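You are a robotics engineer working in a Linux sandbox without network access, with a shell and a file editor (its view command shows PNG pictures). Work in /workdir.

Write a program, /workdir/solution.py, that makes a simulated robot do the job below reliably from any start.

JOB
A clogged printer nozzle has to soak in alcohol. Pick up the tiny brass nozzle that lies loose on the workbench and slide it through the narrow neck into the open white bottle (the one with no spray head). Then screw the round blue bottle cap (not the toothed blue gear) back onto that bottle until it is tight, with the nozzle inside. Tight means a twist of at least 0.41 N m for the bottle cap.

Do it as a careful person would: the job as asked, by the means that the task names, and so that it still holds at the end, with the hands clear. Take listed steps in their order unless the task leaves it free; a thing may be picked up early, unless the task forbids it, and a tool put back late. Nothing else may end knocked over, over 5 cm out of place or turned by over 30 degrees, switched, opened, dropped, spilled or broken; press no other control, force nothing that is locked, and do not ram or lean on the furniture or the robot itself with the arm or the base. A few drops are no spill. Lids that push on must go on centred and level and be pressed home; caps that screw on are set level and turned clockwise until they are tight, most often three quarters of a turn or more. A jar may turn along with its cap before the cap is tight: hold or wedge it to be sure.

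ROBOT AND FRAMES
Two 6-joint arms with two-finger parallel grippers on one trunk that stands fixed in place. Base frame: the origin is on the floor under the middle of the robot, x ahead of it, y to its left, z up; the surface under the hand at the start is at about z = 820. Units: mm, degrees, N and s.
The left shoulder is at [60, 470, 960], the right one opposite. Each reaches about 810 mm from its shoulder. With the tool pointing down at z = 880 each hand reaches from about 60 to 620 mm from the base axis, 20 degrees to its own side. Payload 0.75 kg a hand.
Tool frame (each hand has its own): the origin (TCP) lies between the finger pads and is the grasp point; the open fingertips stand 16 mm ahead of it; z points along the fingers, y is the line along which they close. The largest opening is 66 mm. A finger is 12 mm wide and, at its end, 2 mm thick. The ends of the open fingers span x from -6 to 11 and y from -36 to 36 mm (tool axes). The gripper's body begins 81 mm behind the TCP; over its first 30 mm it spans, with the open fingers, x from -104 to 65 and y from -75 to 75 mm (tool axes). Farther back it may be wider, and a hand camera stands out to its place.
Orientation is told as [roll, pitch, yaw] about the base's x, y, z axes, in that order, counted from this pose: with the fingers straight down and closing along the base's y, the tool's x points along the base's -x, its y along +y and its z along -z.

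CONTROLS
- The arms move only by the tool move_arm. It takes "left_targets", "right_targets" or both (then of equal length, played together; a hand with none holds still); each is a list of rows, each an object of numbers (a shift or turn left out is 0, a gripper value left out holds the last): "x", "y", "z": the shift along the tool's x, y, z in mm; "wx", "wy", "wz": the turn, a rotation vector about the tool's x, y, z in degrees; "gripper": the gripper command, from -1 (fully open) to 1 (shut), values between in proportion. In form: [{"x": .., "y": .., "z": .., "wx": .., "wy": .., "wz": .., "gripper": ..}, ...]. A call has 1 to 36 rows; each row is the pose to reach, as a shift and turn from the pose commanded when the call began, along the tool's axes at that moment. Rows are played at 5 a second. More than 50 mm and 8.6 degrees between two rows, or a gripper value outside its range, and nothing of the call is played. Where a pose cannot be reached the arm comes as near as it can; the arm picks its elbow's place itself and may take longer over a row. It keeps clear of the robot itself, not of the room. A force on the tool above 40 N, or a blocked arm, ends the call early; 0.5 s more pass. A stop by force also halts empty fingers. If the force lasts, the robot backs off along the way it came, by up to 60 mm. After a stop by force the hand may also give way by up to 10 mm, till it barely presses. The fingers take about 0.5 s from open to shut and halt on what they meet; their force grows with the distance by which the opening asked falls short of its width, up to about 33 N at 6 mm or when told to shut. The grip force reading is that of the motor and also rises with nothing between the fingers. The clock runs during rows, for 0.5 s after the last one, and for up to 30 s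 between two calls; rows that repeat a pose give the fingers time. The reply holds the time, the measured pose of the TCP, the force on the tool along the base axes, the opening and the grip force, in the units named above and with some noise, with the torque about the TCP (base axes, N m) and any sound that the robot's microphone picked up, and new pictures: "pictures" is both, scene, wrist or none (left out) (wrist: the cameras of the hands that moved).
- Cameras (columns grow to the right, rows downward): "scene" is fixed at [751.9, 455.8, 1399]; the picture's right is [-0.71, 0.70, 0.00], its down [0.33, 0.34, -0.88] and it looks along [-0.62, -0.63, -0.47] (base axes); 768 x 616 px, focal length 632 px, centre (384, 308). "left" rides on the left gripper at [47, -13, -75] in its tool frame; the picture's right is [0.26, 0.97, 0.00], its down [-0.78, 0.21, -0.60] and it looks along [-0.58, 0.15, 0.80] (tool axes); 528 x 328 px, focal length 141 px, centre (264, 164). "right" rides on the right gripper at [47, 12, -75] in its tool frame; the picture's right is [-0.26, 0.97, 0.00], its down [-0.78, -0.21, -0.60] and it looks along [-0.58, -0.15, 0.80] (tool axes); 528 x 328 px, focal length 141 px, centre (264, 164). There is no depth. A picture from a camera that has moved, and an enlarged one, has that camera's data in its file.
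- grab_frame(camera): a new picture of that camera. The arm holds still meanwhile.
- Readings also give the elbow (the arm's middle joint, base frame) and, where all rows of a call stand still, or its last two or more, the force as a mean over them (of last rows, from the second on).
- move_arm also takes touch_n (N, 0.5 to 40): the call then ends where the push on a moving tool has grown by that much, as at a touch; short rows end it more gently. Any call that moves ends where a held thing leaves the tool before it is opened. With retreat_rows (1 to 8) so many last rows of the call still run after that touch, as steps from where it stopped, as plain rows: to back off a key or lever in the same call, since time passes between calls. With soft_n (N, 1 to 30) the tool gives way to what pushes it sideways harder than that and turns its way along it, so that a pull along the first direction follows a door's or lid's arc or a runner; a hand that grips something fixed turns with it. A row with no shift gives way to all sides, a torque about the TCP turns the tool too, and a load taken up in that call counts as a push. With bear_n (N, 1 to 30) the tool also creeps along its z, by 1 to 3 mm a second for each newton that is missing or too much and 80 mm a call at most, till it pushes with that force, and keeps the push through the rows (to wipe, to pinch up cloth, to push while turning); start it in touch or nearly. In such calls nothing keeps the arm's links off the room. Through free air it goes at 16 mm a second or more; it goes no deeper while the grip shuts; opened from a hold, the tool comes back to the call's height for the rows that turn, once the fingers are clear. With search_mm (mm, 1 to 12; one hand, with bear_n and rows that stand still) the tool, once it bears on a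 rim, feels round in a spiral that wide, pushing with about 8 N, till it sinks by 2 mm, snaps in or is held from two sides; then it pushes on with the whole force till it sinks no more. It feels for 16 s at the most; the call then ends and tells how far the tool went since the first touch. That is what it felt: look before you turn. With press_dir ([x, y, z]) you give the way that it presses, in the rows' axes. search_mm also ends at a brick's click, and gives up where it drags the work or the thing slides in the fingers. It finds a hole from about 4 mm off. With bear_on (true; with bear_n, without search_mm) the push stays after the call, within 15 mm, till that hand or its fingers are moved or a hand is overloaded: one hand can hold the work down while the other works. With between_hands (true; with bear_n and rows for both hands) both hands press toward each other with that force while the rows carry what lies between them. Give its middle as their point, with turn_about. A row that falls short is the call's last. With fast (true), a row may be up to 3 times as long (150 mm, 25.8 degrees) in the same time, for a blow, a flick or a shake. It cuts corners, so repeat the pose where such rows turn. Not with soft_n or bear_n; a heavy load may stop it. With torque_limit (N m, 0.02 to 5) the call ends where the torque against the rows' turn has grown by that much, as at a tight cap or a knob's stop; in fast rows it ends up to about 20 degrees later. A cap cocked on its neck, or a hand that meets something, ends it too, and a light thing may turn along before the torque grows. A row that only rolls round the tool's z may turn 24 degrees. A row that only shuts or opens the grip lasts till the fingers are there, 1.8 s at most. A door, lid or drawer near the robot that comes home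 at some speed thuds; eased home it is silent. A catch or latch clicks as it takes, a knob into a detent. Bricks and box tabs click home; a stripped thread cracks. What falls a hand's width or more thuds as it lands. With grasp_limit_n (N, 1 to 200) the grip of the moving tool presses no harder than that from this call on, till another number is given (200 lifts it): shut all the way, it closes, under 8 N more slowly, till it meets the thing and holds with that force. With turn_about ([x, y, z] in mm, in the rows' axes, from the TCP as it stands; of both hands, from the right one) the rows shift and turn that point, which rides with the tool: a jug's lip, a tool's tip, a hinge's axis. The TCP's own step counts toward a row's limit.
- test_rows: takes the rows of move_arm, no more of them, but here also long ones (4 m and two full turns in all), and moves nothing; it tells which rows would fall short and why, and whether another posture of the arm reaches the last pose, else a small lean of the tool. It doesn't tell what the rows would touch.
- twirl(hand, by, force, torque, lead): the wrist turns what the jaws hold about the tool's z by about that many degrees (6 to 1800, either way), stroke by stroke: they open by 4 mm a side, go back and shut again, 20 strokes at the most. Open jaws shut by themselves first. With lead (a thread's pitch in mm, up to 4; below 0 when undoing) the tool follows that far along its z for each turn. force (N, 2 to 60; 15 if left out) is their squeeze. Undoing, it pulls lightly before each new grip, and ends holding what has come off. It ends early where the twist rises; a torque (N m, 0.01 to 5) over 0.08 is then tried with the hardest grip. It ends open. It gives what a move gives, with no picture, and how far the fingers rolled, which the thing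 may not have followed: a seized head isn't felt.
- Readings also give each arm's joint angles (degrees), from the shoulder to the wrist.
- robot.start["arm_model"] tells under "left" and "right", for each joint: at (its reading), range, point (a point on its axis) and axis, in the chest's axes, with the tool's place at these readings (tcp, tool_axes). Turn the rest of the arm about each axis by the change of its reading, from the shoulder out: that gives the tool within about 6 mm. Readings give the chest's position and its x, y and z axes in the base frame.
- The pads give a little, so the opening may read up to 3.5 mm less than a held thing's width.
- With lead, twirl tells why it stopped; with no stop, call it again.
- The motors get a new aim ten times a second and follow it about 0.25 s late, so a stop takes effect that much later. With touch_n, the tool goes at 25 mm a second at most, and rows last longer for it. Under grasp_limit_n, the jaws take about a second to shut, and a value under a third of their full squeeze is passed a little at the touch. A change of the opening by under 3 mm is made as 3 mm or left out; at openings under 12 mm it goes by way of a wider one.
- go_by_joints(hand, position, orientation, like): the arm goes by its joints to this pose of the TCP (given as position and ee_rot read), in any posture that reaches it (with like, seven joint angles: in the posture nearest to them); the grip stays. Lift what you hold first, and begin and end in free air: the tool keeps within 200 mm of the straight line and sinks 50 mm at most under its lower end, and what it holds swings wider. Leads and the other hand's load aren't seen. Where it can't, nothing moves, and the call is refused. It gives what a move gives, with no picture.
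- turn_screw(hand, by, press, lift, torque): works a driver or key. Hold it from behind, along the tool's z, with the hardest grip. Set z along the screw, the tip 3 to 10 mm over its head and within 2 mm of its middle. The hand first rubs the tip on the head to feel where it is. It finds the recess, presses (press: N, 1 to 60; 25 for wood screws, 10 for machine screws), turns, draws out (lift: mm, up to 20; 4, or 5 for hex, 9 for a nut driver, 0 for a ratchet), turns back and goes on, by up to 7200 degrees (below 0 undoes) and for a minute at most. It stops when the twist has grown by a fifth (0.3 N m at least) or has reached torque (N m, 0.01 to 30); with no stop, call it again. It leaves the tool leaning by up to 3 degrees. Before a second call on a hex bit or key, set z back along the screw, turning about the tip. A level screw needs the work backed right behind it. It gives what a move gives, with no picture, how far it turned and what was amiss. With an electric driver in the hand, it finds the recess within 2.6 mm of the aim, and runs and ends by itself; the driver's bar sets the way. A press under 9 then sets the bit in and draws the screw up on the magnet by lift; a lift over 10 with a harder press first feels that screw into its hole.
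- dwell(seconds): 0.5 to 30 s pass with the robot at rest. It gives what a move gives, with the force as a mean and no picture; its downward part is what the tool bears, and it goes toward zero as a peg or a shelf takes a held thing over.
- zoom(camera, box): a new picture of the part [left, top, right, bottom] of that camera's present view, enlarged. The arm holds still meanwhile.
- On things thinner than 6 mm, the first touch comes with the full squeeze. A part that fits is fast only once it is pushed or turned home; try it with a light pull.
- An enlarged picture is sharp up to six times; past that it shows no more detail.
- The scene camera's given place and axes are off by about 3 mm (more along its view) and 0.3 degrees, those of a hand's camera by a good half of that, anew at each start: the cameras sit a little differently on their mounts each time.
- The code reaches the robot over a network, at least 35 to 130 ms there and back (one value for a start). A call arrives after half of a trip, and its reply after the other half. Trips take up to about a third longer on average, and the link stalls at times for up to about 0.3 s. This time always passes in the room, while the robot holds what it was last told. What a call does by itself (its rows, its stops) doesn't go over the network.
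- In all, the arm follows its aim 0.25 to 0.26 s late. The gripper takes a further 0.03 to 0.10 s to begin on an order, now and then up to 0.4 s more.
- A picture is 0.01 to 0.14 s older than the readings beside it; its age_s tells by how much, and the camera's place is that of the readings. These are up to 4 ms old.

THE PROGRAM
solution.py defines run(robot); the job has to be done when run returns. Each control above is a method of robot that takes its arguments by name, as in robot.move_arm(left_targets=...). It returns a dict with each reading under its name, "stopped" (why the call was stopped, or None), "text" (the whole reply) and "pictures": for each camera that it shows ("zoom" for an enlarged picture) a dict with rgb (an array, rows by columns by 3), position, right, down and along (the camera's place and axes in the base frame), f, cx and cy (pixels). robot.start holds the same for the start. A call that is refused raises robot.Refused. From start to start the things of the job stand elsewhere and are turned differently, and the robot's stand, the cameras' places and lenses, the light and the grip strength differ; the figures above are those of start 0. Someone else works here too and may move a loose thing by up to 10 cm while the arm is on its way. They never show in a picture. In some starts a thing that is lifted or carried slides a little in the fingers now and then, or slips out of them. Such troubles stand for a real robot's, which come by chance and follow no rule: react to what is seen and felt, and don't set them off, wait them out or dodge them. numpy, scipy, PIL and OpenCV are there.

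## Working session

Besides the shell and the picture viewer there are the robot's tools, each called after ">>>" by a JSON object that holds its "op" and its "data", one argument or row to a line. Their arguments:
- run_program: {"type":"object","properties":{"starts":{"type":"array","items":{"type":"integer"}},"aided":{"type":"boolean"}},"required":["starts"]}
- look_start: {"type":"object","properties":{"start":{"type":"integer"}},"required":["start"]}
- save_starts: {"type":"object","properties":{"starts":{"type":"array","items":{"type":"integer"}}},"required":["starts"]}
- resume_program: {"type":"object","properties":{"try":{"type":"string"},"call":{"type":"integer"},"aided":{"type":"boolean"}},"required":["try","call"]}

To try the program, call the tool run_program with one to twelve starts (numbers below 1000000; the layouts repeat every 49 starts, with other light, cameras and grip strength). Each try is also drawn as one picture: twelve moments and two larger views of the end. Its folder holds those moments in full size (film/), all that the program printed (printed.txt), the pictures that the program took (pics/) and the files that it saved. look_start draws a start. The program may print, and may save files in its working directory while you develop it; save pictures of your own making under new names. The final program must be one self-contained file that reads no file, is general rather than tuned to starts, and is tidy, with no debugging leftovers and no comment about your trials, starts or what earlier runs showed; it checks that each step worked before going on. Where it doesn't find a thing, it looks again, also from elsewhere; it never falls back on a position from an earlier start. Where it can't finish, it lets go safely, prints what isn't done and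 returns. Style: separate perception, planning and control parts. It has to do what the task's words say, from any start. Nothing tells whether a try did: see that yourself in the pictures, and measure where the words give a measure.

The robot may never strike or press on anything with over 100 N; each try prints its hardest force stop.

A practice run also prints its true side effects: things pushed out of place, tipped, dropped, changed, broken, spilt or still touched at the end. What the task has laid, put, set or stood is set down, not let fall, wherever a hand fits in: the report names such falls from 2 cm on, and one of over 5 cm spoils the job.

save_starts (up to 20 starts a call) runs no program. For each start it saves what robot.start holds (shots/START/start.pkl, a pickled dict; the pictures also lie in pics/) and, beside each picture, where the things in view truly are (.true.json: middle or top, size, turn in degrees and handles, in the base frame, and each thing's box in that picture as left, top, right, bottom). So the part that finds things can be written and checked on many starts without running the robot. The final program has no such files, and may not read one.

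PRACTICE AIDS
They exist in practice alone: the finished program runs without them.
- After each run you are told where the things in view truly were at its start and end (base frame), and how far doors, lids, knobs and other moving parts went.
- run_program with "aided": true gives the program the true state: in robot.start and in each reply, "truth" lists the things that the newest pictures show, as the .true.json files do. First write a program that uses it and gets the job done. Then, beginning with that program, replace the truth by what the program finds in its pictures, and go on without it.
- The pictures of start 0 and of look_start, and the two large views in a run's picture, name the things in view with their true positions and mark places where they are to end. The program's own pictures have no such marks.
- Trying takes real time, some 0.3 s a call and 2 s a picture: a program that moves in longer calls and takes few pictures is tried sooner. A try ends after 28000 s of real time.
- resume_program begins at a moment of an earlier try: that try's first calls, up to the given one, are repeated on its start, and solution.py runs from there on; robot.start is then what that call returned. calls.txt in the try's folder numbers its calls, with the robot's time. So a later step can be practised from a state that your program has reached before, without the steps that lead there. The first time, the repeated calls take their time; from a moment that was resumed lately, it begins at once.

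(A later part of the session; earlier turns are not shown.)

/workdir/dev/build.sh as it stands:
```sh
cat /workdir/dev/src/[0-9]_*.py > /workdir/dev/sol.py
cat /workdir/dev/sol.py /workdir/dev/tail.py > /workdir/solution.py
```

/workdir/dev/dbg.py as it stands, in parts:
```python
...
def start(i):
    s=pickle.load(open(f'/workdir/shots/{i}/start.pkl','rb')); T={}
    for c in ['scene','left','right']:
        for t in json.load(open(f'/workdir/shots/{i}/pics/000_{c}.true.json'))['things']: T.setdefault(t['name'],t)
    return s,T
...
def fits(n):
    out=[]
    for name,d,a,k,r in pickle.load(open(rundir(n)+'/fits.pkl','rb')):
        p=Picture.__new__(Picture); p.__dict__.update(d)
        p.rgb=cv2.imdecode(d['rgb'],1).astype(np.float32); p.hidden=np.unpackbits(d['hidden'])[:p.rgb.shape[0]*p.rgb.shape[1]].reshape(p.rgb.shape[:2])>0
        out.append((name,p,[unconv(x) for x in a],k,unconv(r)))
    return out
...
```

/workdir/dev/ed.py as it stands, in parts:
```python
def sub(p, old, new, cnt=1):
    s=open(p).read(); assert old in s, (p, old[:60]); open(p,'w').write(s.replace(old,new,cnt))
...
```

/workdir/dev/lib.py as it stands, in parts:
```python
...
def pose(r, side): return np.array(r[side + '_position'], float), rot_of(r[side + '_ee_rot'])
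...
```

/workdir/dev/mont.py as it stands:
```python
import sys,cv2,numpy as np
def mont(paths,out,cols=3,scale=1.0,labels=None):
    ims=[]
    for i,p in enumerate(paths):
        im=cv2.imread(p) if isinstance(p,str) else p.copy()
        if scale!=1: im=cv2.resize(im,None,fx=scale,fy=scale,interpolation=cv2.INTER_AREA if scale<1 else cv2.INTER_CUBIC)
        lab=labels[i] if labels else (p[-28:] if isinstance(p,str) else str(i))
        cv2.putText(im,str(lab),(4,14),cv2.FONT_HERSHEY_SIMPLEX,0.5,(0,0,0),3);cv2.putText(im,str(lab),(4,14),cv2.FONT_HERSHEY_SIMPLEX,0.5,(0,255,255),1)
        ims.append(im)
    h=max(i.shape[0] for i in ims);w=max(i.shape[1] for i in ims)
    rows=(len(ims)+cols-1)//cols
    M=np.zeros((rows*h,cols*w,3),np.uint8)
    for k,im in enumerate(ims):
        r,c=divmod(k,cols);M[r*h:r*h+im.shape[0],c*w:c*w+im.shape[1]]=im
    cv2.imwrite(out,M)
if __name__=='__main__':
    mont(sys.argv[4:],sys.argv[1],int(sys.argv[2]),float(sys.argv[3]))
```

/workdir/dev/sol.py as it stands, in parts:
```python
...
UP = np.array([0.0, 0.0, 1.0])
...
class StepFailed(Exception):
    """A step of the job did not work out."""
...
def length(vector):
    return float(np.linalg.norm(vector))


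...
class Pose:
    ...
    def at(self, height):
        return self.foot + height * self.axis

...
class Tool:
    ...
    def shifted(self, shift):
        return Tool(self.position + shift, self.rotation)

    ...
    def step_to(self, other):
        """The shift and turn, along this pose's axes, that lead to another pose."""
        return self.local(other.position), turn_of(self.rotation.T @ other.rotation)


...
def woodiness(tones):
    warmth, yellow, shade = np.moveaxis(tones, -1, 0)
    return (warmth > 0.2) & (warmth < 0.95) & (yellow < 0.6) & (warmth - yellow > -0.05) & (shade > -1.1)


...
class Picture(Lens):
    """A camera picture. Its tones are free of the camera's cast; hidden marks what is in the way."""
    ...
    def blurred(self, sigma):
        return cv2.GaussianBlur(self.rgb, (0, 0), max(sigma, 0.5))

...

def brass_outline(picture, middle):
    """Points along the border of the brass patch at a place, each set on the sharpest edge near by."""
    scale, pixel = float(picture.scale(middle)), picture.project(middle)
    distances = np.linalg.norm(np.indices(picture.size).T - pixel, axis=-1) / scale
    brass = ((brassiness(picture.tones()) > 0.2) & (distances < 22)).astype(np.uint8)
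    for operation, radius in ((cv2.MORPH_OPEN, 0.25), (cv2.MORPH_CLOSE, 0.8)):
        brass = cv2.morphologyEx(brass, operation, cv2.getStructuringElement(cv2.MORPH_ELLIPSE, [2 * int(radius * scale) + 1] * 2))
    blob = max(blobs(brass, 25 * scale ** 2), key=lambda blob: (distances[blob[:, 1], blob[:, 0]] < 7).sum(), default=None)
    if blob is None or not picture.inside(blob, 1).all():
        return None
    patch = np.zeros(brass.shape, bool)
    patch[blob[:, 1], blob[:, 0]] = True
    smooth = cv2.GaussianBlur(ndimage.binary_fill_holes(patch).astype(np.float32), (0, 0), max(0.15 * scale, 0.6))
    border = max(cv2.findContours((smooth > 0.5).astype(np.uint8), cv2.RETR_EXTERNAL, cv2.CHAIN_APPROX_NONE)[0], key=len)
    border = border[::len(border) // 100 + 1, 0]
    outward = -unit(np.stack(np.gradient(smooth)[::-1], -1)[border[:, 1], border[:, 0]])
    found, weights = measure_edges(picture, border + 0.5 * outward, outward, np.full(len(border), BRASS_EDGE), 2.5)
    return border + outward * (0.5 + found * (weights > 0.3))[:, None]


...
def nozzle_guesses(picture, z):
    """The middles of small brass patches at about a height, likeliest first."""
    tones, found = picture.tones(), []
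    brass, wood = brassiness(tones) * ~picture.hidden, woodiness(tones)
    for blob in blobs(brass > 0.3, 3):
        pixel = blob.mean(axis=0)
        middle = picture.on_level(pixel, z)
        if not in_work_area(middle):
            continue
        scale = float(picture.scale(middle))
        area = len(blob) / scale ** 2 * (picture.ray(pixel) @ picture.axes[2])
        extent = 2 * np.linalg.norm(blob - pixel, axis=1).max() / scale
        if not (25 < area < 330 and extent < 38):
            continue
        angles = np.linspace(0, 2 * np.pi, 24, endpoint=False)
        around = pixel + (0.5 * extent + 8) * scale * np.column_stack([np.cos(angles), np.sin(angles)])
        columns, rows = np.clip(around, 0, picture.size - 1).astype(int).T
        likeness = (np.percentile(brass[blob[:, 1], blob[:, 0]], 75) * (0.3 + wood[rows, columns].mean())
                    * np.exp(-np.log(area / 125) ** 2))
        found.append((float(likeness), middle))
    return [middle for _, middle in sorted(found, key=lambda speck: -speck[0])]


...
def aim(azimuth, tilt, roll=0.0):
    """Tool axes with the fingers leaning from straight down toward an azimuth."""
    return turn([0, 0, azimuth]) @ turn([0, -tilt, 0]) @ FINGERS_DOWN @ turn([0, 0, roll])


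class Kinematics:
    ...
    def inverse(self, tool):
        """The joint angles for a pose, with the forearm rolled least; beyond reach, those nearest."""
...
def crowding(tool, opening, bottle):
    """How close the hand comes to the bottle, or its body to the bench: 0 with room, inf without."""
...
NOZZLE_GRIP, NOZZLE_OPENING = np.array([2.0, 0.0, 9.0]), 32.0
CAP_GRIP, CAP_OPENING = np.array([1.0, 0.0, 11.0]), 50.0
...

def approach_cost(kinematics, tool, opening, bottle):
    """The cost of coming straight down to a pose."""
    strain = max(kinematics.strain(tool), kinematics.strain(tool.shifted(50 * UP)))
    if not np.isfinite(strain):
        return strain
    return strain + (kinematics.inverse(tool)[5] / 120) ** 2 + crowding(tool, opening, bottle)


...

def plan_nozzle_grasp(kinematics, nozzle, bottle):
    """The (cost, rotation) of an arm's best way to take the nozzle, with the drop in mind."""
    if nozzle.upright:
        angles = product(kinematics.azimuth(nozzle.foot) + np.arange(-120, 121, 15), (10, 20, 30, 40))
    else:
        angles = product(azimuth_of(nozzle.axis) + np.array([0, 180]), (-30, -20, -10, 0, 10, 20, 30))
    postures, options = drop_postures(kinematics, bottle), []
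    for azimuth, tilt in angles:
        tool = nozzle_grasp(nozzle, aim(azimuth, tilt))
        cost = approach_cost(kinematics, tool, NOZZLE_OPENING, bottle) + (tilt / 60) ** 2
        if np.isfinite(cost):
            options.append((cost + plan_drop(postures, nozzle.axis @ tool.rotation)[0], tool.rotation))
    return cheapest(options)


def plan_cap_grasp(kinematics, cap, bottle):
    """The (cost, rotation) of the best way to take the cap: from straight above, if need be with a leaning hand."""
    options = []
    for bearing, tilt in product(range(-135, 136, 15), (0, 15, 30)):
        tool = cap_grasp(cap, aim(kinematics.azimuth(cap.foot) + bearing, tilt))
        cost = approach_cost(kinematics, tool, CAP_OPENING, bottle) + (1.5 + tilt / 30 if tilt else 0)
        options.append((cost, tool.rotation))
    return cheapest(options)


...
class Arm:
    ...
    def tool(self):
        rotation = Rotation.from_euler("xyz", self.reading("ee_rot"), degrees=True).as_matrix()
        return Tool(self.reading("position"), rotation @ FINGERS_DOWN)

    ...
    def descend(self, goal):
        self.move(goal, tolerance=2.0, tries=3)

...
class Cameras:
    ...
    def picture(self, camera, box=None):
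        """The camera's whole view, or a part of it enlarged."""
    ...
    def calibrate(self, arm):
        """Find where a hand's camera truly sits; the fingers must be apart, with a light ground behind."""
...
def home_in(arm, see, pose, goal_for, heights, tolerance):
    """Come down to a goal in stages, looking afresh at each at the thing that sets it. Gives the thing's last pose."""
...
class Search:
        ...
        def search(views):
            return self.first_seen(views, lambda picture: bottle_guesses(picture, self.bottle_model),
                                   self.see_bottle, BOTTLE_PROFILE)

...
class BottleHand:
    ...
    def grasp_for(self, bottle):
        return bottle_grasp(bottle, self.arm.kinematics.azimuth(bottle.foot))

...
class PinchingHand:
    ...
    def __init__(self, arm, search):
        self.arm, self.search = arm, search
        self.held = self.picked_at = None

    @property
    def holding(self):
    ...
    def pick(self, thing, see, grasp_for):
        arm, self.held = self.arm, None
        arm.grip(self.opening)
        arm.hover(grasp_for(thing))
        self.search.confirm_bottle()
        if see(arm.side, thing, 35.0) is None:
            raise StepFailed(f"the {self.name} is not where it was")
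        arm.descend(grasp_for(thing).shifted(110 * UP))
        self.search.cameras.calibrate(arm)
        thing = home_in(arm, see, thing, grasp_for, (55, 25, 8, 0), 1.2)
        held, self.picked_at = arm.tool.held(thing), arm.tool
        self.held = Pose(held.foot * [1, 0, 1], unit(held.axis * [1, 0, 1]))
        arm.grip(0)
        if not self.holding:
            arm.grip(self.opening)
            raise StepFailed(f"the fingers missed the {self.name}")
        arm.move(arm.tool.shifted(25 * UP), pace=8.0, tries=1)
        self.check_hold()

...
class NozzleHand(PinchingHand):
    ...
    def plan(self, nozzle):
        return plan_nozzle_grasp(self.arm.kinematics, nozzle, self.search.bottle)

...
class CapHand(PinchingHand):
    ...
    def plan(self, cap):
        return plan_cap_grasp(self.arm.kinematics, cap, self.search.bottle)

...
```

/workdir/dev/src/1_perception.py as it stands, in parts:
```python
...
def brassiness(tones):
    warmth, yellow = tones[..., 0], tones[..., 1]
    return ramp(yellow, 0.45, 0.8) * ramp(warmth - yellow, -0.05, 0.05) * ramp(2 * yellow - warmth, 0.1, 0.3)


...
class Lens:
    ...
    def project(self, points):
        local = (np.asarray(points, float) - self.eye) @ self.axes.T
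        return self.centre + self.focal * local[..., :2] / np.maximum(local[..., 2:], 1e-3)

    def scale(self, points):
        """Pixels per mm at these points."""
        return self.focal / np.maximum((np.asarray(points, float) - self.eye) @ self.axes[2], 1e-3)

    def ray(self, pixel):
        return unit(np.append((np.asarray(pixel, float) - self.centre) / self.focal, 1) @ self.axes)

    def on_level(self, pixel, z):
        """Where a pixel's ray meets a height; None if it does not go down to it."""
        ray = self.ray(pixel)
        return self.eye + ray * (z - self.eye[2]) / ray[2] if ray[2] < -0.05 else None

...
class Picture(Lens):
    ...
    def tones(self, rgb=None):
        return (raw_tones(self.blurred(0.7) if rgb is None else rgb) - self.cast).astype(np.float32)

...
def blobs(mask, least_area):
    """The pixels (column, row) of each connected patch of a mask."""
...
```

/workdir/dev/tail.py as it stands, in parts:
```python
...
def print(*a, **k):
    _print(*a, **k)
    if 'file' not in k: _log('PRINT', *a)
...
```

```bash
cd /workdir/dev && sed -n 205,340p src/1_perception.py; cat tail.py; cat dbg.py; cat lg.sh; cat ed.py
```

```text
    cap[:, :3] += seat
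    return np.vstack([body, cap[in_sight(cap[:, :3], eye, BOTTLE_PROFILE)]])


# ---- Fitting a pose to the edges in a picture ----

def edge_likeness(kind, inner, outer):
    """How well the tones on both sides of candidate edges suit a kind of edge, 0 to 1."""
    warmer, yellower, brighter = np.moveaxis(outer - inner, -1, 0)
    warmth, yellow, shade = np.moveaxis(inner, -1, 0)
    if kind == BLUE_EDGE:
        return ramp(warmer, 0.08, 0.35) * ramp(warmth, 0.25, 0.0)
    if kind == CAP_EDGE:
        return np.maximum(edge_likeness(BLUE_EDGE, inner, outer), 0.5 * ramp(np.abs(warmer) + np.abs(brighter), 0.05, 0.2))
    if kind == WHITE_EDGE:
        white = ramp(warmth, 0.45, 0.3) * ramp(warmth, -0.35, -0.2) * ramp(shade, -1.3, -0.9)
        return ramp(np.abs(warmer) + 0.5 * np.abs(brighter), 0.04, 0.16) * white
    if kind == MOUTH_EDGE:
        return ramp(brighter, 0.04, 0.25) * ramp(np.abs(outer[..., 0] - 0.05), 0.35, 0.2) * (1 - blueness(inner))
    if kind == SHADE_EDGE:
        return ramp(-brighter, 0.03, 0.15) * blueness(inner) * ramp(outer[..., 0], 0.0, -0.2)
    if kind == BRASS_EDGE:
        return ramp(-yellower, 0.1, 0.35) * ramp(yellow, 0.35, 0.55)
    return ramp(brighter, 0.15, 0.5) * ramp(shade, -0.6, -0.9)


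def likenesses(kinds, inner, outer):
    """Edge likeness for rows of candidates, each row with its own kind of edge."""
    result = np.zeros(inner.shape[:-1])
    for kind in np.unique(kinds):
        result[kinds == kind] = edge_likeness(kind, inner[kinds == kind], outer[kinds == kind])
    return result


def measure_edges(picture, pixels, directions, kinds, reach):
    """Search along each direction for the edge; gives its offset in pixels and a weight."""
    step = max(0.5, reach / 14)
    gap = int(round(max(1.5 / step, 0.25 * reach / step, 2)))
    offsets = np.arange(-int(reach / step) - gap - 1, int(reach / step) + gap + 2) * step
    colours = sample(picture.blurred(max(0.7, 0.7 * step)), pixels[:, None] + offsets[:, None] * directions[:, None])
    tones = picture.tones(colours)
    slope = np.linalg.norm(colours[:, 2:] - colours[:, :-2], axis=-1)[:, gap - 1:1 - gap]
    likely = likenesses(kinds, tones[:, :-2 * gap], tones[:, 2 * gap:])[:, 1:-1]
    offsets = offsets[gap + 1:-gap - 1]
    left, middle, right = slope[:, :-2], slope[:, 1:-1], slope[:, 2:]
    peaks = (middle >= left) & (middle > right) & (middle > 2.0)
    scores = peaks * likely * np.sqrt(middle) * np.exp(-(offsets / reach) ** 2)
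    best = np.arange(len(pixels)), scores.argmax(axis=1)
    curvature = np.minimum(left[best] - 2 * middle[best] + right[best], -1e-6)
    found = offsets[best[1]] + step * np.clip(0.5 * (left[best] - right[best]) / curvature, -1, 1)
    return found, likely[best] * (scores[best] > 0)


def placed_edges(eye, model, pose):
    """A model's edges at a pose: their points, normals and kinds."""
    frame = pose.frame
    edges = model((eye - pose.foot) @ frame)
    return pose.foot + edges[:, :3] @ frame.T, edges[:, 3:6] @ frame.T, edges[:, 6].astype(int)


def across_picture(picture, points, normals):
    """For each edge, the way across it in the picture, and the pixels it moves per mm."""
    sight = unit(points - picture.eye)
    along = picture.project(points + np.cross(normals, sight)) - picture.project(points)
    moved = picture.project(points + normals) - picture.project(points)
    directions = unit(along[:, ::-1] * [1, -1])
    gains = np.sum(moved * directions, axis=1)
    return directions * np.sign(gains)[:, None], np.abs(gains)


def align_edges(picture, points, normals, kinds, width, levers, belief, drift):
    """One robust least-squares step that moves edges onto those of the picture.

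    Levers tell how far each edge moves along its normal per unit of each unknown. Gives the
    change of the unknowns and, for each edge, whether it was found in place.
    """
    directions, gains = across_picture(picture, points, normals)
    found, weights = measure_edges(picture, picture.project(points), directions, kinds, width)
    jacobian = levers * gains[:, None]
    change = np.zeros(levers.shape[1])
    for spread in (0.7 * width, 0.4 * width, 0.25 * width, 0.25 * width):
        misses = found - jacobian @ change
        rows = np.sqrt(weights) / (1 + (misses / spread) ** 2) / width
        change = np.linalg.lstsq(np.vstack([jacobian * rows[:, None], belief]),
                                 np.r_[found * rows, -belief @ drift], rcond=None)[0]
    return change, (weights > 0.3) & (np.abs(found - jacobian @ change) < 0.5 * width)


def search_widths(reach, scale):
    """Search widths in pixels, narrowing from a reach in mm."""
    finest = max(2.0, 0.6 * scale)
    return np.r_[np.geomspace(max(reach * scale, finest), finest, 8), finest, finest]


def fit_pose(picture, model, guess, pivot, reach, lean=4.0, depth=30.0, height=30.0):
    """Refine a pose until the model's edges lie on those of the picture.

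    The search starts reach mm wide. Lean (degrees), depth (along the line of sight) and height
    tell how far the guess may be off, for the point at the pivot height. The result's quality is
    the share of the edges in view that were found in place.
    """
    pose = guess
    belief = np.zeros((8, 6))
    belief[:3, :3], belief[3:6, 3:] = np.eye(3) / 50, np.eye(3) / lean
    belief[6, :3], belief[7, :3] = unit(guess.at(pivot) - picture.eye) / depth, UP / height
    for width in search_widths(reach, float(picture.scale(guess.at(pivot)))):
        points, normals, kinds = placed_edges(picture.eye, model, pose)
        shown = picture.shows(picture.project(points), 3)
        if shown.sum() < 10:
            return replace(pose, quality=0.0)
        points, normals, kinds = points[shown], normals[shown], kinds[shown]
        levers = np.hstack([normals, np.radians(np.cross(points - pose.at(pivot), normals))])
        drift = np.r_[pose.at(pivot) - guess.at(pivot), turn_of(swing(guess.axis, pose.axis))]
        change, in_place = align_edges(picture, points, normals, kinds, width, levers, belief, drift)
        axis = turn(change[3:]) @ pose.axis
        quality = in_place.sum() / max(len(points), 0.3 * len(shown), 25)
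        pose = Pose(pose.at(pivot) + change[:3] - pivot * axis, axis, float(quality))
    return pose


def best_fit(poses):
    return max(poses, key=lambda pose: pose.quality, default=None)


def match_scores(picture, tones, model, pose, shifts, gap):
    """How well the model's edges show at each shift of a pose, 0 to 1."""
    points, normals, kinds = (part[::2] for part in placed_edges(picture.eye, model, pose))
    directions = across_picture(picture, points, normals)[0][:, None]
    pixels = picture.project(points[:, None] + shifts)
    shown = picture.shows(pixels)
    inner, outer = sample(tones, pixels - gap * directions), sample(tones, pixels + gap * directions)
    matches = likenesses(kinds, inner, outer) * shown
    groups = [kinds == WHITE_EDGE, kinds != WHITE_EDGE]
    shares = [matches[group].sum(axis=0) / np.maximum(shown[group].sum(axis=0), 0.4 * group.sum())
              for group in groups if group.any()]
    return np.prod(np.add(shares, 0.05), axis=0) ** (1 / len(shares)) - 0.05


# ---------------- development wrapper (not part of the final file) ----------------
import sys as _sys, pickle as _pickle, os as _os, functools as _ft, traceback as _tb, time as _time
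np.set_printoptions(precision=1, suppress=True, linewidth=220)
_LOG = open('log.txt', 'w', buffering=1)
_S = dict(n=0, t=0, calls=0, truth={}, fits=[], depth=0)
def _log(*a): print('[%5.1f c%d]' % (_S['t'], _S['calls']), '  ' * _S['depth'], *a, file=_LOG)
def _fmt(x):
    if isinstance(x, Pose): return 'Pose(%s %s q%.2f)' % (x.foot, (x.axis * 57.3), x.quality)
    if isinstance(x, Tool): return 'Tool(%s z%s)' % (x.position, x.rotation[:, 2] * 57.3)
    if isinstance(x, Arm): return x.side
    if isinstance(x, (tuple, list)): return '(' + ', '.join(_fmt(y) for y in x[:4]) + ')'
    if isinstance(x, np.ndarray): return str(x) if x.size <= 6 else ('R[z%s x%s]' % (x[:, 2] * 57.3, x[:, 0] * 57.3) if x.shape == (3, 3) else 'arr')
    if isinstance(x, (float, np.floating)): return '%.2f' % x
    if isinstance(x, (str, int, bool)) or x is None: return str(x)
    return '.'
class _Robot:
    def __init__(s, r): s._r = r; s.start = r.start; s.Refused = r.Refused
    def __getattr__(s, name):
        def call(**kw):
            r = getattr(s._r, name)(**kw); _S['calls'] += 1; _S['t'] = r.get('t', _S['t'])
            for t in r.get('truth') or []:
                if t['name'] in ('alcohol bottle', 'bottle cap', 'brass nozzle'):
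                    now = (t['centre'], t.get('tilt'), t.get('yaw'))
                    if name in ('zoom', 'grab_frame') and _S['truth'].get(t['name']) != now: _S['truth'][t['name']] = now; _log('   TRUE', t['name'], *now)
            for l in r.get('text', '').split('\n'):
                if l.startswith(('heard', 'stopped', 'the right tool', 'the left tool')) or 'short' in l: _log('   TEXT', l[:200])
            return r
        return call
def _wrap(owner, name, enter=False, extra=None):
    f = getattr(owner, name) if not isinstance(owner, dict) else owner[name]
    @_ft.wraps(f)
    def g(*a, **k):
        if enter: _log('>', name, *[_fmt(x) for x in a if _fmt(x) != '.']); _S['depth'] += 1
        try: r = f(*a, **k)
        except StepFailed as e:
            if enter: _log('!!', name, e)
            raise
        finally:
            if enter: _S['depth'] -= 1
        if extra: extra(a, k, r)
        elif not enter or r is not None: _log('=', name, _fmt(r))
        return r
    if isinstance(owner, dict): owner[name] = g
    else: setattr(owner, name, g)
def _keep(name):
    def extra(a, k, r):
        p = a[0]; _S['n'] += 1
        d = dict(p.__dict__); d['rgb'] = cv2.imencode('.png', p.rgb.astype(np.uint8))[1]; d['hidden'] = np.packbits(p.hidden)
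        conv = lambda x: ('Pose', x.foot, x.axis, x.quality) if isinstance(x, Pose) else ('Tool', x.position, x.rotation) if isinstance(x, Tool) else x.__name__ if callable(x) else x
        _S['fits'].append((name, d, [conv(x) for x in a[1:]], k, conv(r)))
        _log('=', name, '#%d' % (_S['n'] - 1), 'scene' if p.size[0] > 600 else 'hand', _fmt(r),
             *(['moved', r.at(r.axis[2] > 0.7 and name == 'fit_bottle' and 170 or 8) - a[1].at(name == 'fit_bottle' and 170 or 8)] if isinstance(r, Pose) and isinstance(a[1], Pose) else []))
    return extra
for _n in ('fit_bottle', 'fit_cap', 'fit_nozzle', 'camera_offset', 'fit_held_nozzle', 'fit_held_cap', 'cap_depth'): _wrap(globals(), _n, extra=_keep(_n))
for _n in ('plan_nozzle_grasp', 'plan_cap_grasp', 'plan_seating', 'plan_capping_place', 'plan_place_aside'): _wrap(globals(), _n)
for _c, _ns in ((Job, 'pick_up put_nozzle_in screw_cap_on step_back'), (BottleHand, 'take grip carry set_down leave make_room put_back'),
                (PinchingHand, 'pick put_down'), (NozzleHand, 'slide_into_bottle'), (CapHand, 'seat release grip_on_neck tighten check_seat'),
                (Search, 'find_bottle confirm_bottle find_cap find_nozzle')):
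    for _n in _ns.split(): _wrap(_c, _n, enter=True)
def _clut(a, k, r):
    im = np.full((800, 500), 255, np.uint8)
    for q in r: cv2.rectangle(im, (int(q[0] - 153), int(397 - q[1])), (int(q[0] - 147), int(403 - q[1])), 0, -1)
    cv2.circle(im, (int(a[2].foot[0] - 150), int(400 - a[2].foot[1])), 33, 128, 2); cv2.imwrite('clutter%d.png' % _S['calls'], im)
_wrap(globals(), 'cluttered_points', extra=_clut)
def _moved(a, k, r):
    sh, ro = a[0].tool.step_to(a[1]); _log('  move', a[0].side[0], 'to', a[1].position, 'err', a[0].tool.position - a[1].position, 'rot %.1f' % length(ro), 'w', a[0].width, 'q', a[0].joints.round())
_wrap(Arm, 'move', extra=_moved)
_wrap(Arm, 'grip', extra=lambda a, k, r: _log('  grip', a[0].side[0], a[1], '->', r, 'force', a[0].reading('grip_force')))
_wrap(Arm, 'press', extra=_moved)
_see = CapHand.see_neck
def _see2(self, *a):
    b = _see(self, *a); c = self.arm.tool.holding(self.held)
    _log('  CAP-NECK', (c.foot - b.at(178)) @ b.frame, 'tilt', turn_of(swing(b.axis, c.axis))[:2]); return b
CapHand.see_neck = _see2
_wrap(BottleHand, 'slid', extra=lambda a, k, r: _log('  slid', r, _fmt(a[0].held)))
_wrap(Arm, 'roll', extra=lambda a, k, r: _log('  roll', a[1], 'at %.0f' % a[0].roll_angle, 'twist %.2f' % a[0].twist, _fmt(a[0].tool), 'w', a[0].width, 'LM', a[0].link.readings['left_moment'][2], r or ''))
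_run = run
_print = print
def print(*a, **k):
    _print(*a, **k)
    if 'file' not in k: _log('PRINT', *a)
def run(robot):
    t0 = _time.process_time(); _S['aided'] = 'truth' in robot.start
    try: _run(_Robot(robot))
    except Exception: _log(_tb.format_exc()); print(_tb.format_exc()[-600:])
    _pickle.dump(_S['fits'], open('fits.pkl', 'wb')); _log('cpu', _time.process_time() - t0)
import sys; sys.path.insert(0,'/workdir/dev')
import numpy as np, cv2, pickle, json, glob
import sol
from sol import *
from mont import mont
np.set_printoptions(precision=2,suppress=True,linewidth=200)
def start(i):
    s=pickle.load(open(f'/workdir/shots/{i}/start.pkl','rb')); T={}
    for c in ['scene','left','right']:
        for t in json.load(open(f'/workdir/shots/{i}/pics/000_{c}.true.json'))['things']: T.setdefault(t['name'],t)
    return s,T
def loadpic(path):
    p=json.load(open(path[:-4]+'.json')); p['rgb']=cv2.imread(path)[:,:,::-1].copy(); return p
def rundir(n):
    n=str(n)
    if '_' in n: a,b=n.split('_'); return '/workdir/runs/%03d_start%s'%(int(a),b)
    return glob.glob('/workdir/runs/%03d_*'%int(n))[0]
def unconv(x):
    if isinstance(x,tuple) and x and x[0]=='Pose': return Pose(*x[1:])
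    if isinstance(x,tuple) and x and x[0]=='Tool': return Tool(*x[1:])
    if isinstance(x,str) and hasattr(sol,x): return getattr(sol,x)
    return x
def fits(n):
    out=[]
    for name,d,a,k,r in pickle.load(open(rundir(n)+'/fits.pkl','rb')):
        p=Picture.__new__(Picture); p.__dict__.update(d)
        p.rgb=cv2.imdecode(d['rgb'],1).astype(np.float32); p.hidden=np.unpackbits(d['hidden'])[:p.rgb.shape[0]*p.rgb.shape[1]].reshape(p.rgb.shape[:2])>0
        out.append((name,p,[unconv(x) for x in a],k,unconv(r)))
    return out
def overlay(pic, items, size=520, box=None, whole=False, dots=True):
    allp=[]
    for m,pose in items:
        points,normals,kinds=placed_edges(pic.eye,m,pose); sh=pic.shows(pic.project(points),3)
        allp.append((points[sh],normals[sh],kinds[sh],pic.project(points[sh])))
    P=np.vstack([a[3] for a in allp]) if allp else np.zeros((0,2))
    if box is None:
        if len(P)==0 or whole: P=np.array([[0,0],pic.size-1.]); f=0.5
        else: f=0.62
        lo,hi=P.min(0),P.max(0); c=(lo+hi)/2; h=max((hi-lo).max()*f,12)
    else: c,h=np.array(box[:2]),box[2]
    k=size/(2*h)
    M=np.array([[k,0,size/2-k*c[0]],[0,k,size/2-k*c[1]]])
    rgb=pic.rgb.copy(); edge=pic.hidden^ndimage.binary_erosion(pic.hidden,border_value=1); rgb[edge]=(255,0,255)
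    im=cv2.warpAffine(np.ascontiguousarray(rgb[:,:,::-1]).astype(np.uint8),M,(size,size),flags=cv2.INTER_CUBIC)
    for (m,pose),(points,normals,kinds,pixels) in zip(items,allp):
        if len(points)==0 or not dots: continue
        fin=max(2.0,0.6*float(pic.scale(pose.foot)))
        f,w=measure_edges(pic,pixels,across_picture(pic,points,normals)[0],kinds,fin)
        for p,a,b in zip(pixels,f,w):
            u=M@np.r_[p,1]
            col=(0,255,0) if b>0.3 and abs(a)<0.55*fin else ((0,200,255) if b>0.3 else (0,0,255))
            cv2.circle(im,(int(u[0]*8),int(u[1]*8)),10,col,-1,cv2.LINE_AA,3)
    return im
def nz_edges(eye):
    p=np.vstack(NOZZLE_PARTS); return edges_of(p,p*[1,1,0],BRASS_EDGE)
def items(f):
    name,p,a,k,r=f
    if name=='camera_offset': return []
    if name=='fit_bottle': return [(a[2],r if r is not None else a[0])]
    if name=='fit_cap': return [(cap_edges,r if r is not None else a[0])]
    if name=='fit_nozzle': return [(nz_edges,r if r is not None else a[0])]
    if name.startswith('fit_held_'): return [(nz_edges if 'nozzle' in name else held_cap_edges,a[0].holding(r if r is not None else a[1]))]
    if name=='cap_depth': return [(held_cap_edges,Pose(a[0].at(178-(r if r is not None else 12)),a[0].axis))]
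    return []
def show(F,idx,size=420,cols=3,whole=False,out='/workdir/dev/m1.png',dots=True):
    ims=[overlay(F[i][1],items(F[i]),size,whole=whole or F[i][4] is None,dots=dots) for i in idx]
    mont(ims,out,cols,labels=['%d %s %s'%(i,F[i][0],'NONE' if F[i][4] is None else '') for i in idx])
if __name__=='__main__':
    o=sys.argv[4] if len(sys.argv)>4 else ''
    show(fits(sys.argv[1]),[int(x) for x in sys.argv[2].split(',')],int(sys.argv[3]) if len(sys.argv)>3 else 420,whole='w' in o,dots='n' not in o)
#!/bin/bash
# lg.sh RUN_START from_call to_call [grep -v pattern]
d=$(printf "/workdir/runs/%03d_start%s" ${1%_*} ${1#*_})
awk -v a=$2 -v b=$3 '{ if (match($0,/ c[0-9]+\]/)) c=substr($0,RSTART+2,RLENGTH-3)+0; if (c>=a && c<=b) print }' $d/log.txt | grep -v "${4:-XXXX}" | sed 's/  */ /g' | cut -c1-${5:-175}
def sub(p, old, new, cnt=1):
    s=open(p).read(); assert old in s, (p, old[:60]); open(p,'w').write(s.replace(old,new,cnt))
def cut(p, a, b, new=''):
    s=open(p).read(); i=s.index(a); j=s.index(b,i) if b else len(s); open(p,'w').write(s[:i]+new+s[j:])
H,P,L,C,J=['/workdir/dev/src/%s.py'%n for n in ('0_head','1_perception','2_planning','3_control','4_job')]
```

```bash
cd /workdir/dev && ./lg.sh 22_11 0 30 "plan_\|TRUE" 170 | head -60
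```

```text
[ 0.0 c0] > put_nozzle_in
[ 0.0 c0] > find_bottle
[ 0.0 c2] = fit_bottle #0 scene Pose([408.5 26.6 816.9] [ 0.1 -0.2 57.3] q0.75) moved [-6.4 -3. -3.1]
[ 0.0 c2] > pick_up (., .)
[ 0.0 c2] > find_nozzle
[ 0.0 c4] = fit_nozzle #1 scene Pose([351.6 111.7 817.7] [ 3.7 1. 57.2] q0.65) moved [-6.3 -1.9 -2.3]
[ 0.0 c4] = find_nozzle Pose([355.1 112.7 820. ] [ 0. 0. 57.3] q0.00)
[ 8.1 c7] move r to [ 335.7 -380.4 1125. ] err [ 0.7 -1.2 -1.4] rot 0.3 w 66.1 q [ 18. -15. 94. -0. 96. -0.]
[ 8.1 c7] > pick Pose([355.1 112.7 820. ] [ 0. 0. 57.3] q0.00)
[ 9.6 c8] grip l 32.0 -> 31.8 force 0.1
[ 14.2 c9] > confirm_bottle
[ 14.2 c10] = fit_bottle #2 scene Pose([408.8 26.7 817.1] [-0. -0.2 57.3] q0.74) moved [-3.8 -2.1 -2.9]
[ 14.2 c11] = fit_nozzle #3 hand None
[ 14.2 c11] !! pick the nozzle is not where it was
[ 14.2 c11] !! pick_up the nozzle is not where it was
[ 14.2 c11] !! put_nozzle_in the nozzle is not where it was
[ 14.2 c11] PRINT Setback: the nozzle is not where it was.
[ 14.2 c11] > step_back
[ 14.2 c11] > release
[ 14.2 c11] > leave
[ 19.7 c13] move l to [ 335.7 380.4 1125. ] err [ 0.1 -0.1 -1.7] rot 0.5 w 31.8 q [ 18. -15. 94. 0. 96. -0.]
[ 19.7 c13] > put_nozzle_in
[ 19.7 c13] > find_bottle
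[ 19.7 c14] = fit_bottle #4 scene Pose([408.7 26.6 817. ] [-0. -0.2 57.3] q0.74) moved [-4.1 -2.2 -3. ]
[ 19.7 c14] > pick_up (., .)
[ 19.7 c14] > find_nozzle
[ 19.7 c16] = fit_nozzle #5 scene Pose([351.7 111.8 817.8] [ 3.8 1. 57.2] q0.66) moved [-6.2 -1.8 -2.2]
[ 19.7 c16] = find_nozzle Pose([355.1 112.7 820. ] [ 0. 0. 57.3] q0.00)
[ 19.7 c16] > pick Pose([355.1 112.7 820. ] [ 0. 0. 57.3] q0.00)
[ 23.2 c17] grip l 32.0 -> 31.8 force 0.2
[ 26.2 c18] > confirm_bottle
[ 26.2 c19] = fit_bottle #6 scene Pose([408.9 26.7 817.1] [-0. -0.2 57.3] q0.74) moved [-3.8 -2.1 -2.9]
[ 26.2 c20] = fit_nozzle #7 hand None
[ 26.2 c20] !! pick the nozzle is not where it was
[ 26.2 c20] !! pick_up the nozzle is not where it was
[ 26.2 c20] !! put_nozzle_in the nozzle is not where it was
[ 26.2 c20] PRINT Setback: the nozzle is not where it was.
[ 26.2 c20] > step_back
[ 26.2 c20] > release
[ 26.2 c20] > leave
[ 32.8 c23] move l to [ 335.7 380.4 1125. ] err [-0. -0.8 0.7] rot 0.5 w 31.8 q [ 18. -15. 94. 0. 96. -0.]
[ 32.8 c23] > put_nozzle_in
[ 32.8 c23] > find_bottle
[ 32.8 c24] = fit_bottle #8 scene Pose([408.7 26.6 817. ] [-0. -0.2 57.3] q0.74) moved [-4.1 -2.2 -3. ]
[ 32.8 c24] > pick_up (., .)
[ 32.8 c24] > find_nozzle
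[ 32.8 c26] = fit_nozzle #9 scene Pose([351.8 111.8 818. ] [ 4. 1.1 57.2] q0.66) moved [-6.1 -1.8 -2.1]
[ 32.8 c26] = find_nozzle Pose([355.1 112.7 820. ] [ 0. 0. 57.3] q0.00)
[ 32.8 c26] > pick Pose([355.1 112.7 820. ] [ 0. 0. 57.3] q0.00)
[ 36.0 c27] grip l 32.0 -> 31.8 force 0.1
[ 39.0 c28] > confirm_bottle
[ 39.0 c29] = fit_bottle #10 scene Pose([408.9 26.7 817.1] [-0. -0.2 57.3] q0.74) moved [-3.9 -2.1 -2.9]
[ 39.0 c30] = fit_nozzle #11 hand None
[ 39.0 c30] !! pick the nozzle is not where it was
[ 39.0 c30] !! pick_up the nozzle is not where it was
[ 39.0 c30] !! put_nozzle_in the nozzle is not where it was
[ 39.0 c30] PRINT Setback: the nozzle is not where it was.
[ 39.0 c30] > step_back
[ 39.0 c30] > release
[ 39.0 c30] > leave
```

```bash
cd /workdir/dev && cat > t1.py <<'E'
from dbg import *
F=fits('22_11'); name,p,a,k,r=F[3]
t=p.tones(); b=brassiness(t)
g=a[0]; px=p.project(g.at(11)); print(px, p.scale(g.at(11)), p.size)
for blob in blobs(b>0.3,3):
    pix=blob.mean(0); m=p.on_level(pix,831); sc=p.scale(m)
    print(len(blob), pix, m, len(blob)/sc**2, len(blob)/sc**2*(p.ray(pix)@p.axes[2]))
big=max(blobs(b>0.3,3),key=len); c=big.mean(0).astype(int)
x0,y0=max(c[0]-40,0),max(c[1]-40,0)
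crop=lambda im: cv2.resize(im[y0:y0+80,x0:x0+80],(400,400),interpolation=cv2.INTER_NEAREST)
g3=lambda v: np.repeat((np.clip(v,0,1)*255).astype(np.uint8)[...,None],3,2)
cv2.imwrite('m1.png',np.hstack([crop(p.rgb[:,:,::-1].astype(np.uint8)),crop(g3(b)),crop(g3(t[...,1])),crop(g3((t[...,0]-t[...,1])*2+0.5))]))
for dy in range(-14,15,4): print(' '.join('%s'%t[max(c[1]+dy,0),c[0]+dx] for dx in (-8,0,8)), p.rgb[max(c[1]+dy,0),c[0]])
E
python t1.py
```

```text
[271.93  13.6 ] 3.879469482246214 [528 328]
361 [261.49  98.79] [360.84  97.32 831.  ] 28.11628768856207 19.541170783207473
358 [255.27 125.81] [362.12  91.53 831.  ] 29.42891118497254 20.856347878108654
[ 0.29  0.18 -0.21] [ 0.79  0.52 -0.82] [ 0.43  0.25 -0.6 ] [120.  91.  49.]
[ 0.32  0.2  -0.24] [ 0.96  0.66 -0.79] [ 0.9   0.58 -1.02] [139. 104.  51.]
[ 0.48  0.3  -0.43] [ 0.96  0.66 -0.71] [ 0.97  0.63 -1.01] [152. 113.  56.]
[ 0.69  0.44 -0.56] [ 0.98  0.67 -0.7 ] [ 0.92  0.6  -0.94] [153. 114.  56.]
[ 0.84  0.55 -0.63] [ 1.    0.67 -0.72] [ 0.81  0.52 -0.83] [153. 111.  54.]
[ 0.99  0.66 -0.68] [ 1.    0.69 -0.72] [ 0.7   0.45 -0.74] [151. 110.  52.]
[ 0.51  0.4  -0.25] [ 0.59  0.46 -0.28] [ 0.69  0.45 -0.65] [190. 170. 105.]
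[ 0.37  0.31 -0.  ] [0.36 0.33 0.07] [ 0.89  0.6  -0.63] [251. 251. 183.]
```

View /workdir/dev/m1.png

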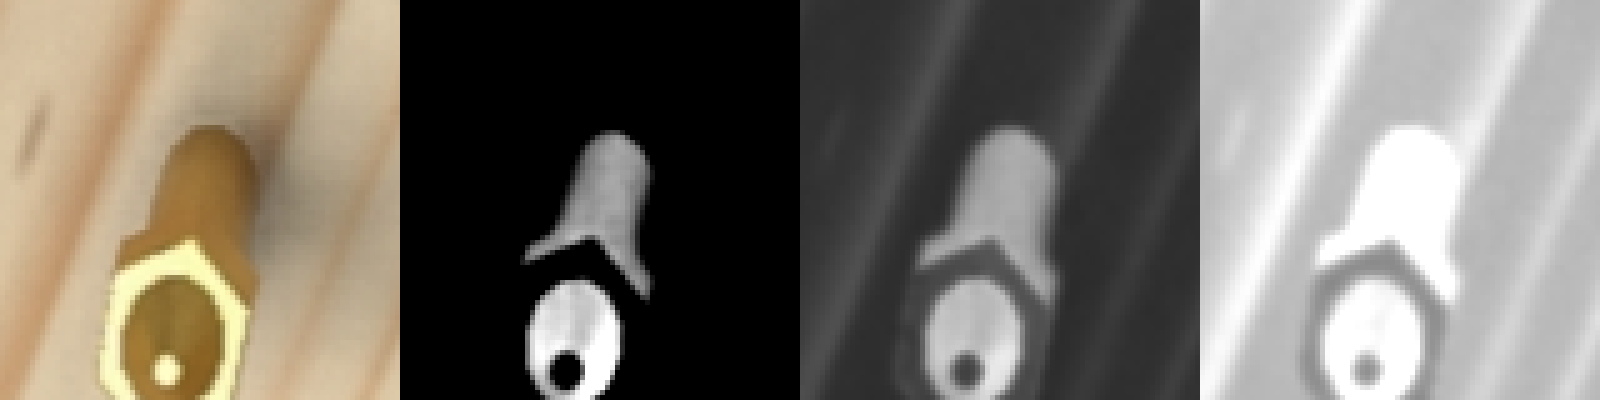

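```bash
cd /workdir/dev && cp sol.py sol_prev.py && cat > e1.py <<'E'
from ed import *
sub(P,'''def brass_outline(picture, middle):
    """Points along the border of the brass patch at a place, each set on the sharpest edge near by."""
    scale, pixel = float(picture.scale(middle)), picture.project(middle)
    distances = np.linalg.norm(np.indices(picture.size).T - pixel, axis=-1) / scale
    brass = ((brassiness(picture.tones()) > 0.2) & (distances < 22)).astype(np.uint8)
    for operation, radius in ((cv2.MORPH_OPEN, 0.25), (cv2.MORPH_CLOSE, 0.8)):
        brass = cv2.morphologyEx(brass, operation, cv2.getStructuringElement(cv2.MORPH_ELLIPSE, [2 * int(radius * scale) + 1] * 2))
    blob = max(''','''def morphed(mask, operation, radius):
    disc = cv2.getStructuringElement(cv2.MORPH_ELLIPSE, [2 * int(radius) + 1] * 2)
    return cv2.morphologyEx(mask.astype(np.uint8), operation, disc) > 0


def brass_mask(picture, scale):
    """The brass in a picture of about so many pixels per mm, with its narrow glints, which are burnt out to yellow."""
    red, green, blue = np.moveaxis(picture.blurred(0.7), -1, 0)
    brass = morphed(brassiness(picture.tones()) > 0.2, cv2.MORPH_OPEN, 0.25 * scale)
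    glint = (green > 228) & (np.abs(red - green) < 14) & (green - blue > 25)
    glint &= ~morphed(glint, cv2.MORPH_OPEN, 3 * scale + 1) & morphed(brass, cv2.MORPH_DILATE, 3 * scale)
    return morphed(brass | glint, cv2.MORPH_CLOSE, 0.8 * scale)


def brass_outline(picture, middle):
    """Points along the border of the brass patch at a place, each set on the sharpest edge near by."""
    scale, pixel = float(picture.scale(middle)), picture.project(middle)
    distances = np.linalg.norm(np.indices(picture.size).T - pixel, axis=-1) / scale
    brass = brass_mask(picture, scale) & (distances < 22)
    blob = max(''')
sub(P,"blobs(brass, 25 * scale ** 2)","blobs(brass, 20 * scale ** 2)")
sub(P,'''    brass, wood = brassiness(tones) * ~picture.hidden, woodiness(tones)
    for blob in blobs(brass > 0.3, 3):
''','''    brass, wood, ahead = brassiness(tones), woodiness(tones), picture.on_level(picture.size / 2, z)
    for blob in blobs(brass_mask(picture, 0.0 if ahead is None else float(picture.scale(ahead))) & ~picture.hidden, 3):
''')
sub(P,"if not (25 < area < 330 and extent < 38):","if not (20 < area < 350 and extent < 38):")
E
python e1.py && ./build.sh && cat > t2.py <<'E'
from dbg import *
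import sol_prev, time
for run in ['20_6','20_9','21_15','22_3','22_12','22_17','22_1','22_11','22_0']:
    F=fits(run); out=[]
    for i,(name,p,a,k,r) in enumerate(F):
        if name in('fit_nozzle','fit_held_nozzle') and len(out)<11:
            n=getattr(sol,name)(p,*a,**k)
            d='' if r is None or n is None else '/%.1f'%length(r.at(16)-n.at(16))
            out.append('%d%s:%s>%s%s'%(i,'H' if 'held' in name else '','-' if r is None else '%.2f'%r.quality,'-' if n is None else '%.2f'%n.quality,d))
    print(run,' '.join(out))
# whole start pictures
for i in range(35):
    s,T=start(i); res=[]
    for c in ('scene','left','right'):
        p=Picture(s['pictures'][c]); tr=np.array(T['brass nozzle']['centre'])
        for m in (sol_prev,sol):
            g=m.nozzle_guesses(p,831); idx=[j for j,x in enumerate(g) if length(x-tr)<(15 if c=='scene' else 45)]
            res.append('%s/%d'%(idx[0] if idx else '-',len(g)))
    print(i,' '.join(res),end=' | ')
E
python t2.py
```

```text
bash: ./build.sh: Permission denied
python3.13: can't open file '/workdir/dev/t2.py': [Errno 2] No such file or directory
```

```bash
cd /workdir/dev && chmod +x build.sh && ./build.sh && cat > t2.py <<'E'
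from dbg import *
import sol_prev, time
for run in ['20_6','20_9','21_15','22_3','22_12','22_17','22_1','22_11','22_0']:
    F=fits(run); out=[]
    for i,(name,p,a,k,r) in enumerate(F):
        if name in('fit_nozzle','fit_held_nozzle') and len(out)<11:
            n=getattr(sol,name)(p,*a,**k)
            d='' if r is None or n is None else '/%.1f'%length(r.at(16)-n.at(16))
            out.append('%d%s:%s>%s%s'%(i,'H' if 'held' in name else '','-' if r is None else '%.2f'%r.quality,'-' if n is None else '%.2f'%n.quality,d))
    print(run,' '.join(out))
# whole start pictures
for i in range(35):
    s,T=start(i); res=[]
    for c in ('scene',):
        p=Picture(s['pictures'][c]); tr=np.array(T['brass nozzle']['centre'])
        for m in (sol_prev,sol):
            g=m.nozzle_guesses(p,831); idx=[j for j,x in enumerate(g) if length(x-tr)<(15 if c=='scene' else 45)]
            res.append('%s/%d'%(idx[0] if idx else '-',len(g)))
    print(i,' '.join(res),end=' | ')
E
python t2.py
```

```text
20_6 1:0.72>0.80/2.4 3:0.60>0.46/9.2 5:0.84>0.91/0.8 6:0.71>0.73/2.1 7:0.69>0.79/1.4 8:0.66>0.75/2.8 9:0.68>0.73/2.4 10:0.67>0.77/2.3 19:->-
20_9 1:0.76>0.85/1.0 3:0.73>0.66/6.4 5:0.84>0.91/2.8 6:0.77>0.87/1.3 7:0.89>0.90/0.1 8:0.81>0.85/0.5
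21_15 1:0.81>0.80/2.8 3:0.52>0.62/7.7 5:0.67>0.73/2.4 6:0.69>0.72/4.0 7:0.81>0.83/1.5 8:0.79>0.82/0.8 9:0.79>0.85/0.7 10:0.83>0.81/0.4 11:0.79>0.84/0.4 12:0.83>0.83/0.5 21:->-
22_3 1:0.85>0.85/0.0 18:0.85>0.85/0.0 20:0.53>0.53/0.0 22:0.73>0.73/0.0 23:0.76>0.76/0.0 24:0.85>0.85/0.0 25:0.88>0.88/0.0 26:0.85>0.85/0.0 33:->-
22_12 1:0.83>0.83/0.0 3:0.87>0.87/0.0 5:0.89>0.89/0.0 6:0.91>0.91/0.0 7:0.86>0.86/0.0 8:0.85>0.85/0.0 9:0.81>0.81/0.0 10:0.79>0.79/0.3 11:0.82>0.82/0.0 12:0.82>0.82/0.0 13:0.81>0.81/0.0
22_17 1:0.85>0.85/0.0 3:0.54>0.54/0.0 5:0.77>0.77/0.0 6:0.82>0.82/0.0 7:0.82>0.82/0.0 8:0.81>0.81/0.0 9:0.78>0.78/0.0 10:0.80>0.80/0.0 11:0.80>0.80/0.0
22_1 1:0.91>0.91/0.0 3:0.69>0.69/0.0 5:0.82>0.82/0.0 6:0.85>0.85/0.0 7:0.85>0.85/0.0 8:0.86>0.86/0.0 9:0.83>0.83/0.0
22_11 1:0.65>0.65/0.0 3:->0.64 5:0.66>0.74/0.2 7:->0.62 9:0.66>0.74/0.5 11:->- 13:0.66>0.72/0.8 15:->0.65 17:0.66>0.76/0.1 19:->- 21:0.66>0.75/0.1
22_0 1:0.43>0.65/1.4 4:->- 6:0.43>0.68/0.6 9:->- 11:0.42>0.68/1.3 14:->- 16:0.43>0.69/0.9 19:->- 21:0.42>0.71/1.7 24:->- 26:0.42>0.68/0.9
0 0/1 0/1 | 1 0/1 0/1 | 2 0/1 0/1 | 3 0/2 0/2 | 4 0/1 0/1 | 5 0/1 0/2 | 6 0/2 0/2 | 7 0/1 0/1 | 8 0/2 0/1 | 9 0/1 0/1 | 10 0/1 0/1 | 11 0/1 0/1 | 12 -/3 -/3 | 13 0/4 0/2 | 14 0/2 0/2 | 15 -/2 0/2 | 16 0/2 0/1 | 17 0/1 0/1 | 18 0/1 0/4 | 19 0/1 0/2 | 20 -/2 -/2 | 21 0/1 0/1 | 22 0/1 0/3 | 23 -/1 -/1 | 24 -/4 0/2 | 25 0/2 0/2 | 26 0/1 0/1 | 27 0/1 0/1 | 28 0/1 0/1 | 29 0/2 0/3 | 30 0/1 0/1 | 31 0/1 0/1 | 32 0/3 0/3 | 33 0/2 0/2 | 34 0/2 0/2 | 
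```

```bash
cd /workdir/dev && cat > e1.py <<'E'
from ed import *
sub(J,'''        if see(arm.side, thing, 35.0) is None:
            raise StepFailed(f"the {self.name} is not where it was")
        arm.descend(grasp_for(thing).shifted(110 * UP))
        self.search.cameras.calibrate(arm)
        thing = home_in(arm, see, thing, grasp_for, (55, 25, 8, 0), 1.2)
''','''        self.tried.append(grasp_for(thing))
        height = viewing_height(self.tried[-1].rotation)
        arm.descend(grasp_for(thing).shifted(height * UP))
        self.search.cameras.calibrate(arm)
        thing = home_in(arm, see, thing, grasp_for, (height / 2, 22, 8, 0), 1.2)
''')
sub(J,'''        self.held = self.picked_at = None
''','''        self.held = self.picked_at = None
        self.tried = []
''')
sub(J,"plan_nozzle_grasp(self.arm.kinematics, nozzle, self.search.bottle)","plan_nozzle_grasp(self.arm.kinematics, nozzle, self.search.bottle, self.tried)")
sub(J,"plan_cap_grasp(self.arm.kinematics, cap, self.search.bottle)","plan_cap_grasp(self.arm.kinematics, cap, self.search.bottle, self.tried)")
sub(L,'''def approach_cost(kinematics, tool, opening, bottle):
    """The cost of coming straight down to a pose."""
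    strain = max(kinematics.strain(tool), kinematics.strain(tool.shifted(50 * UP)))
    if not np.isfinite(strain):
        return strain
    return strain + (kinematics.inverse(tool)[5] / 120) ** 2 + crowding(tool, opening, bottle)
''','''def viewing_height(rotation):
    """How far above a grasp the hand can be while its camera, which looks inward, still takes in the thing."""
    return 45 / max(-rotation[2, 0], 0.45)


def approach_cost(kinematics, tool, opening, bottle, tried):
    """The cost of coming straight down to a pose. One that is like a pose tried before costs more."""
    strain = max(kinematics.strain(tool), kinematics.strain(tool.shifted(50 * UP)))
    if not np.isfinite(strain):
        return strain
    repeats = sum(all(length(part) < 25 for part in tool.step_to(other)) for other in tried)
    return strain + (kinematics.inverse(tool)[5] / 120) ** 2 + crowding(tool, opening, bottle) + repeats
''')
sub(L,"def plan_nozzle_grasp(kinematics, nozzle, bottle):","def plan_nozzle_grasp(kinematics, nozzle, bottle, tried):")
sub(L,"approach_cost(kinematics, tool, NOZZLE_OPENING, bottle)","approach_cost(kinematics, tool, NOZZLE_OPENING, bottle, tried)")
sub(L,"def plan_cap_grasp(kinematics, cap, bottle):","def plan_cap_grasp(kinematics, cap, bottle, tried):")
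sub(L,"approach_cost(kinematics, tool, CAP_OPENING, bottle)","approach_cost(kinematics, tool, CAP_OPENING, bottle, tried)")
E
python e1.py && ./build.sh && python -c "
from dbg import *
for t in (-30,0,10,20,30,40): print(t, viewing_height(aim(20,t)))"
```

```text
-30 100.0
0 100.0
10 100.0
20 100.0
30 90.00000000000001
40 70.00757220871856
```

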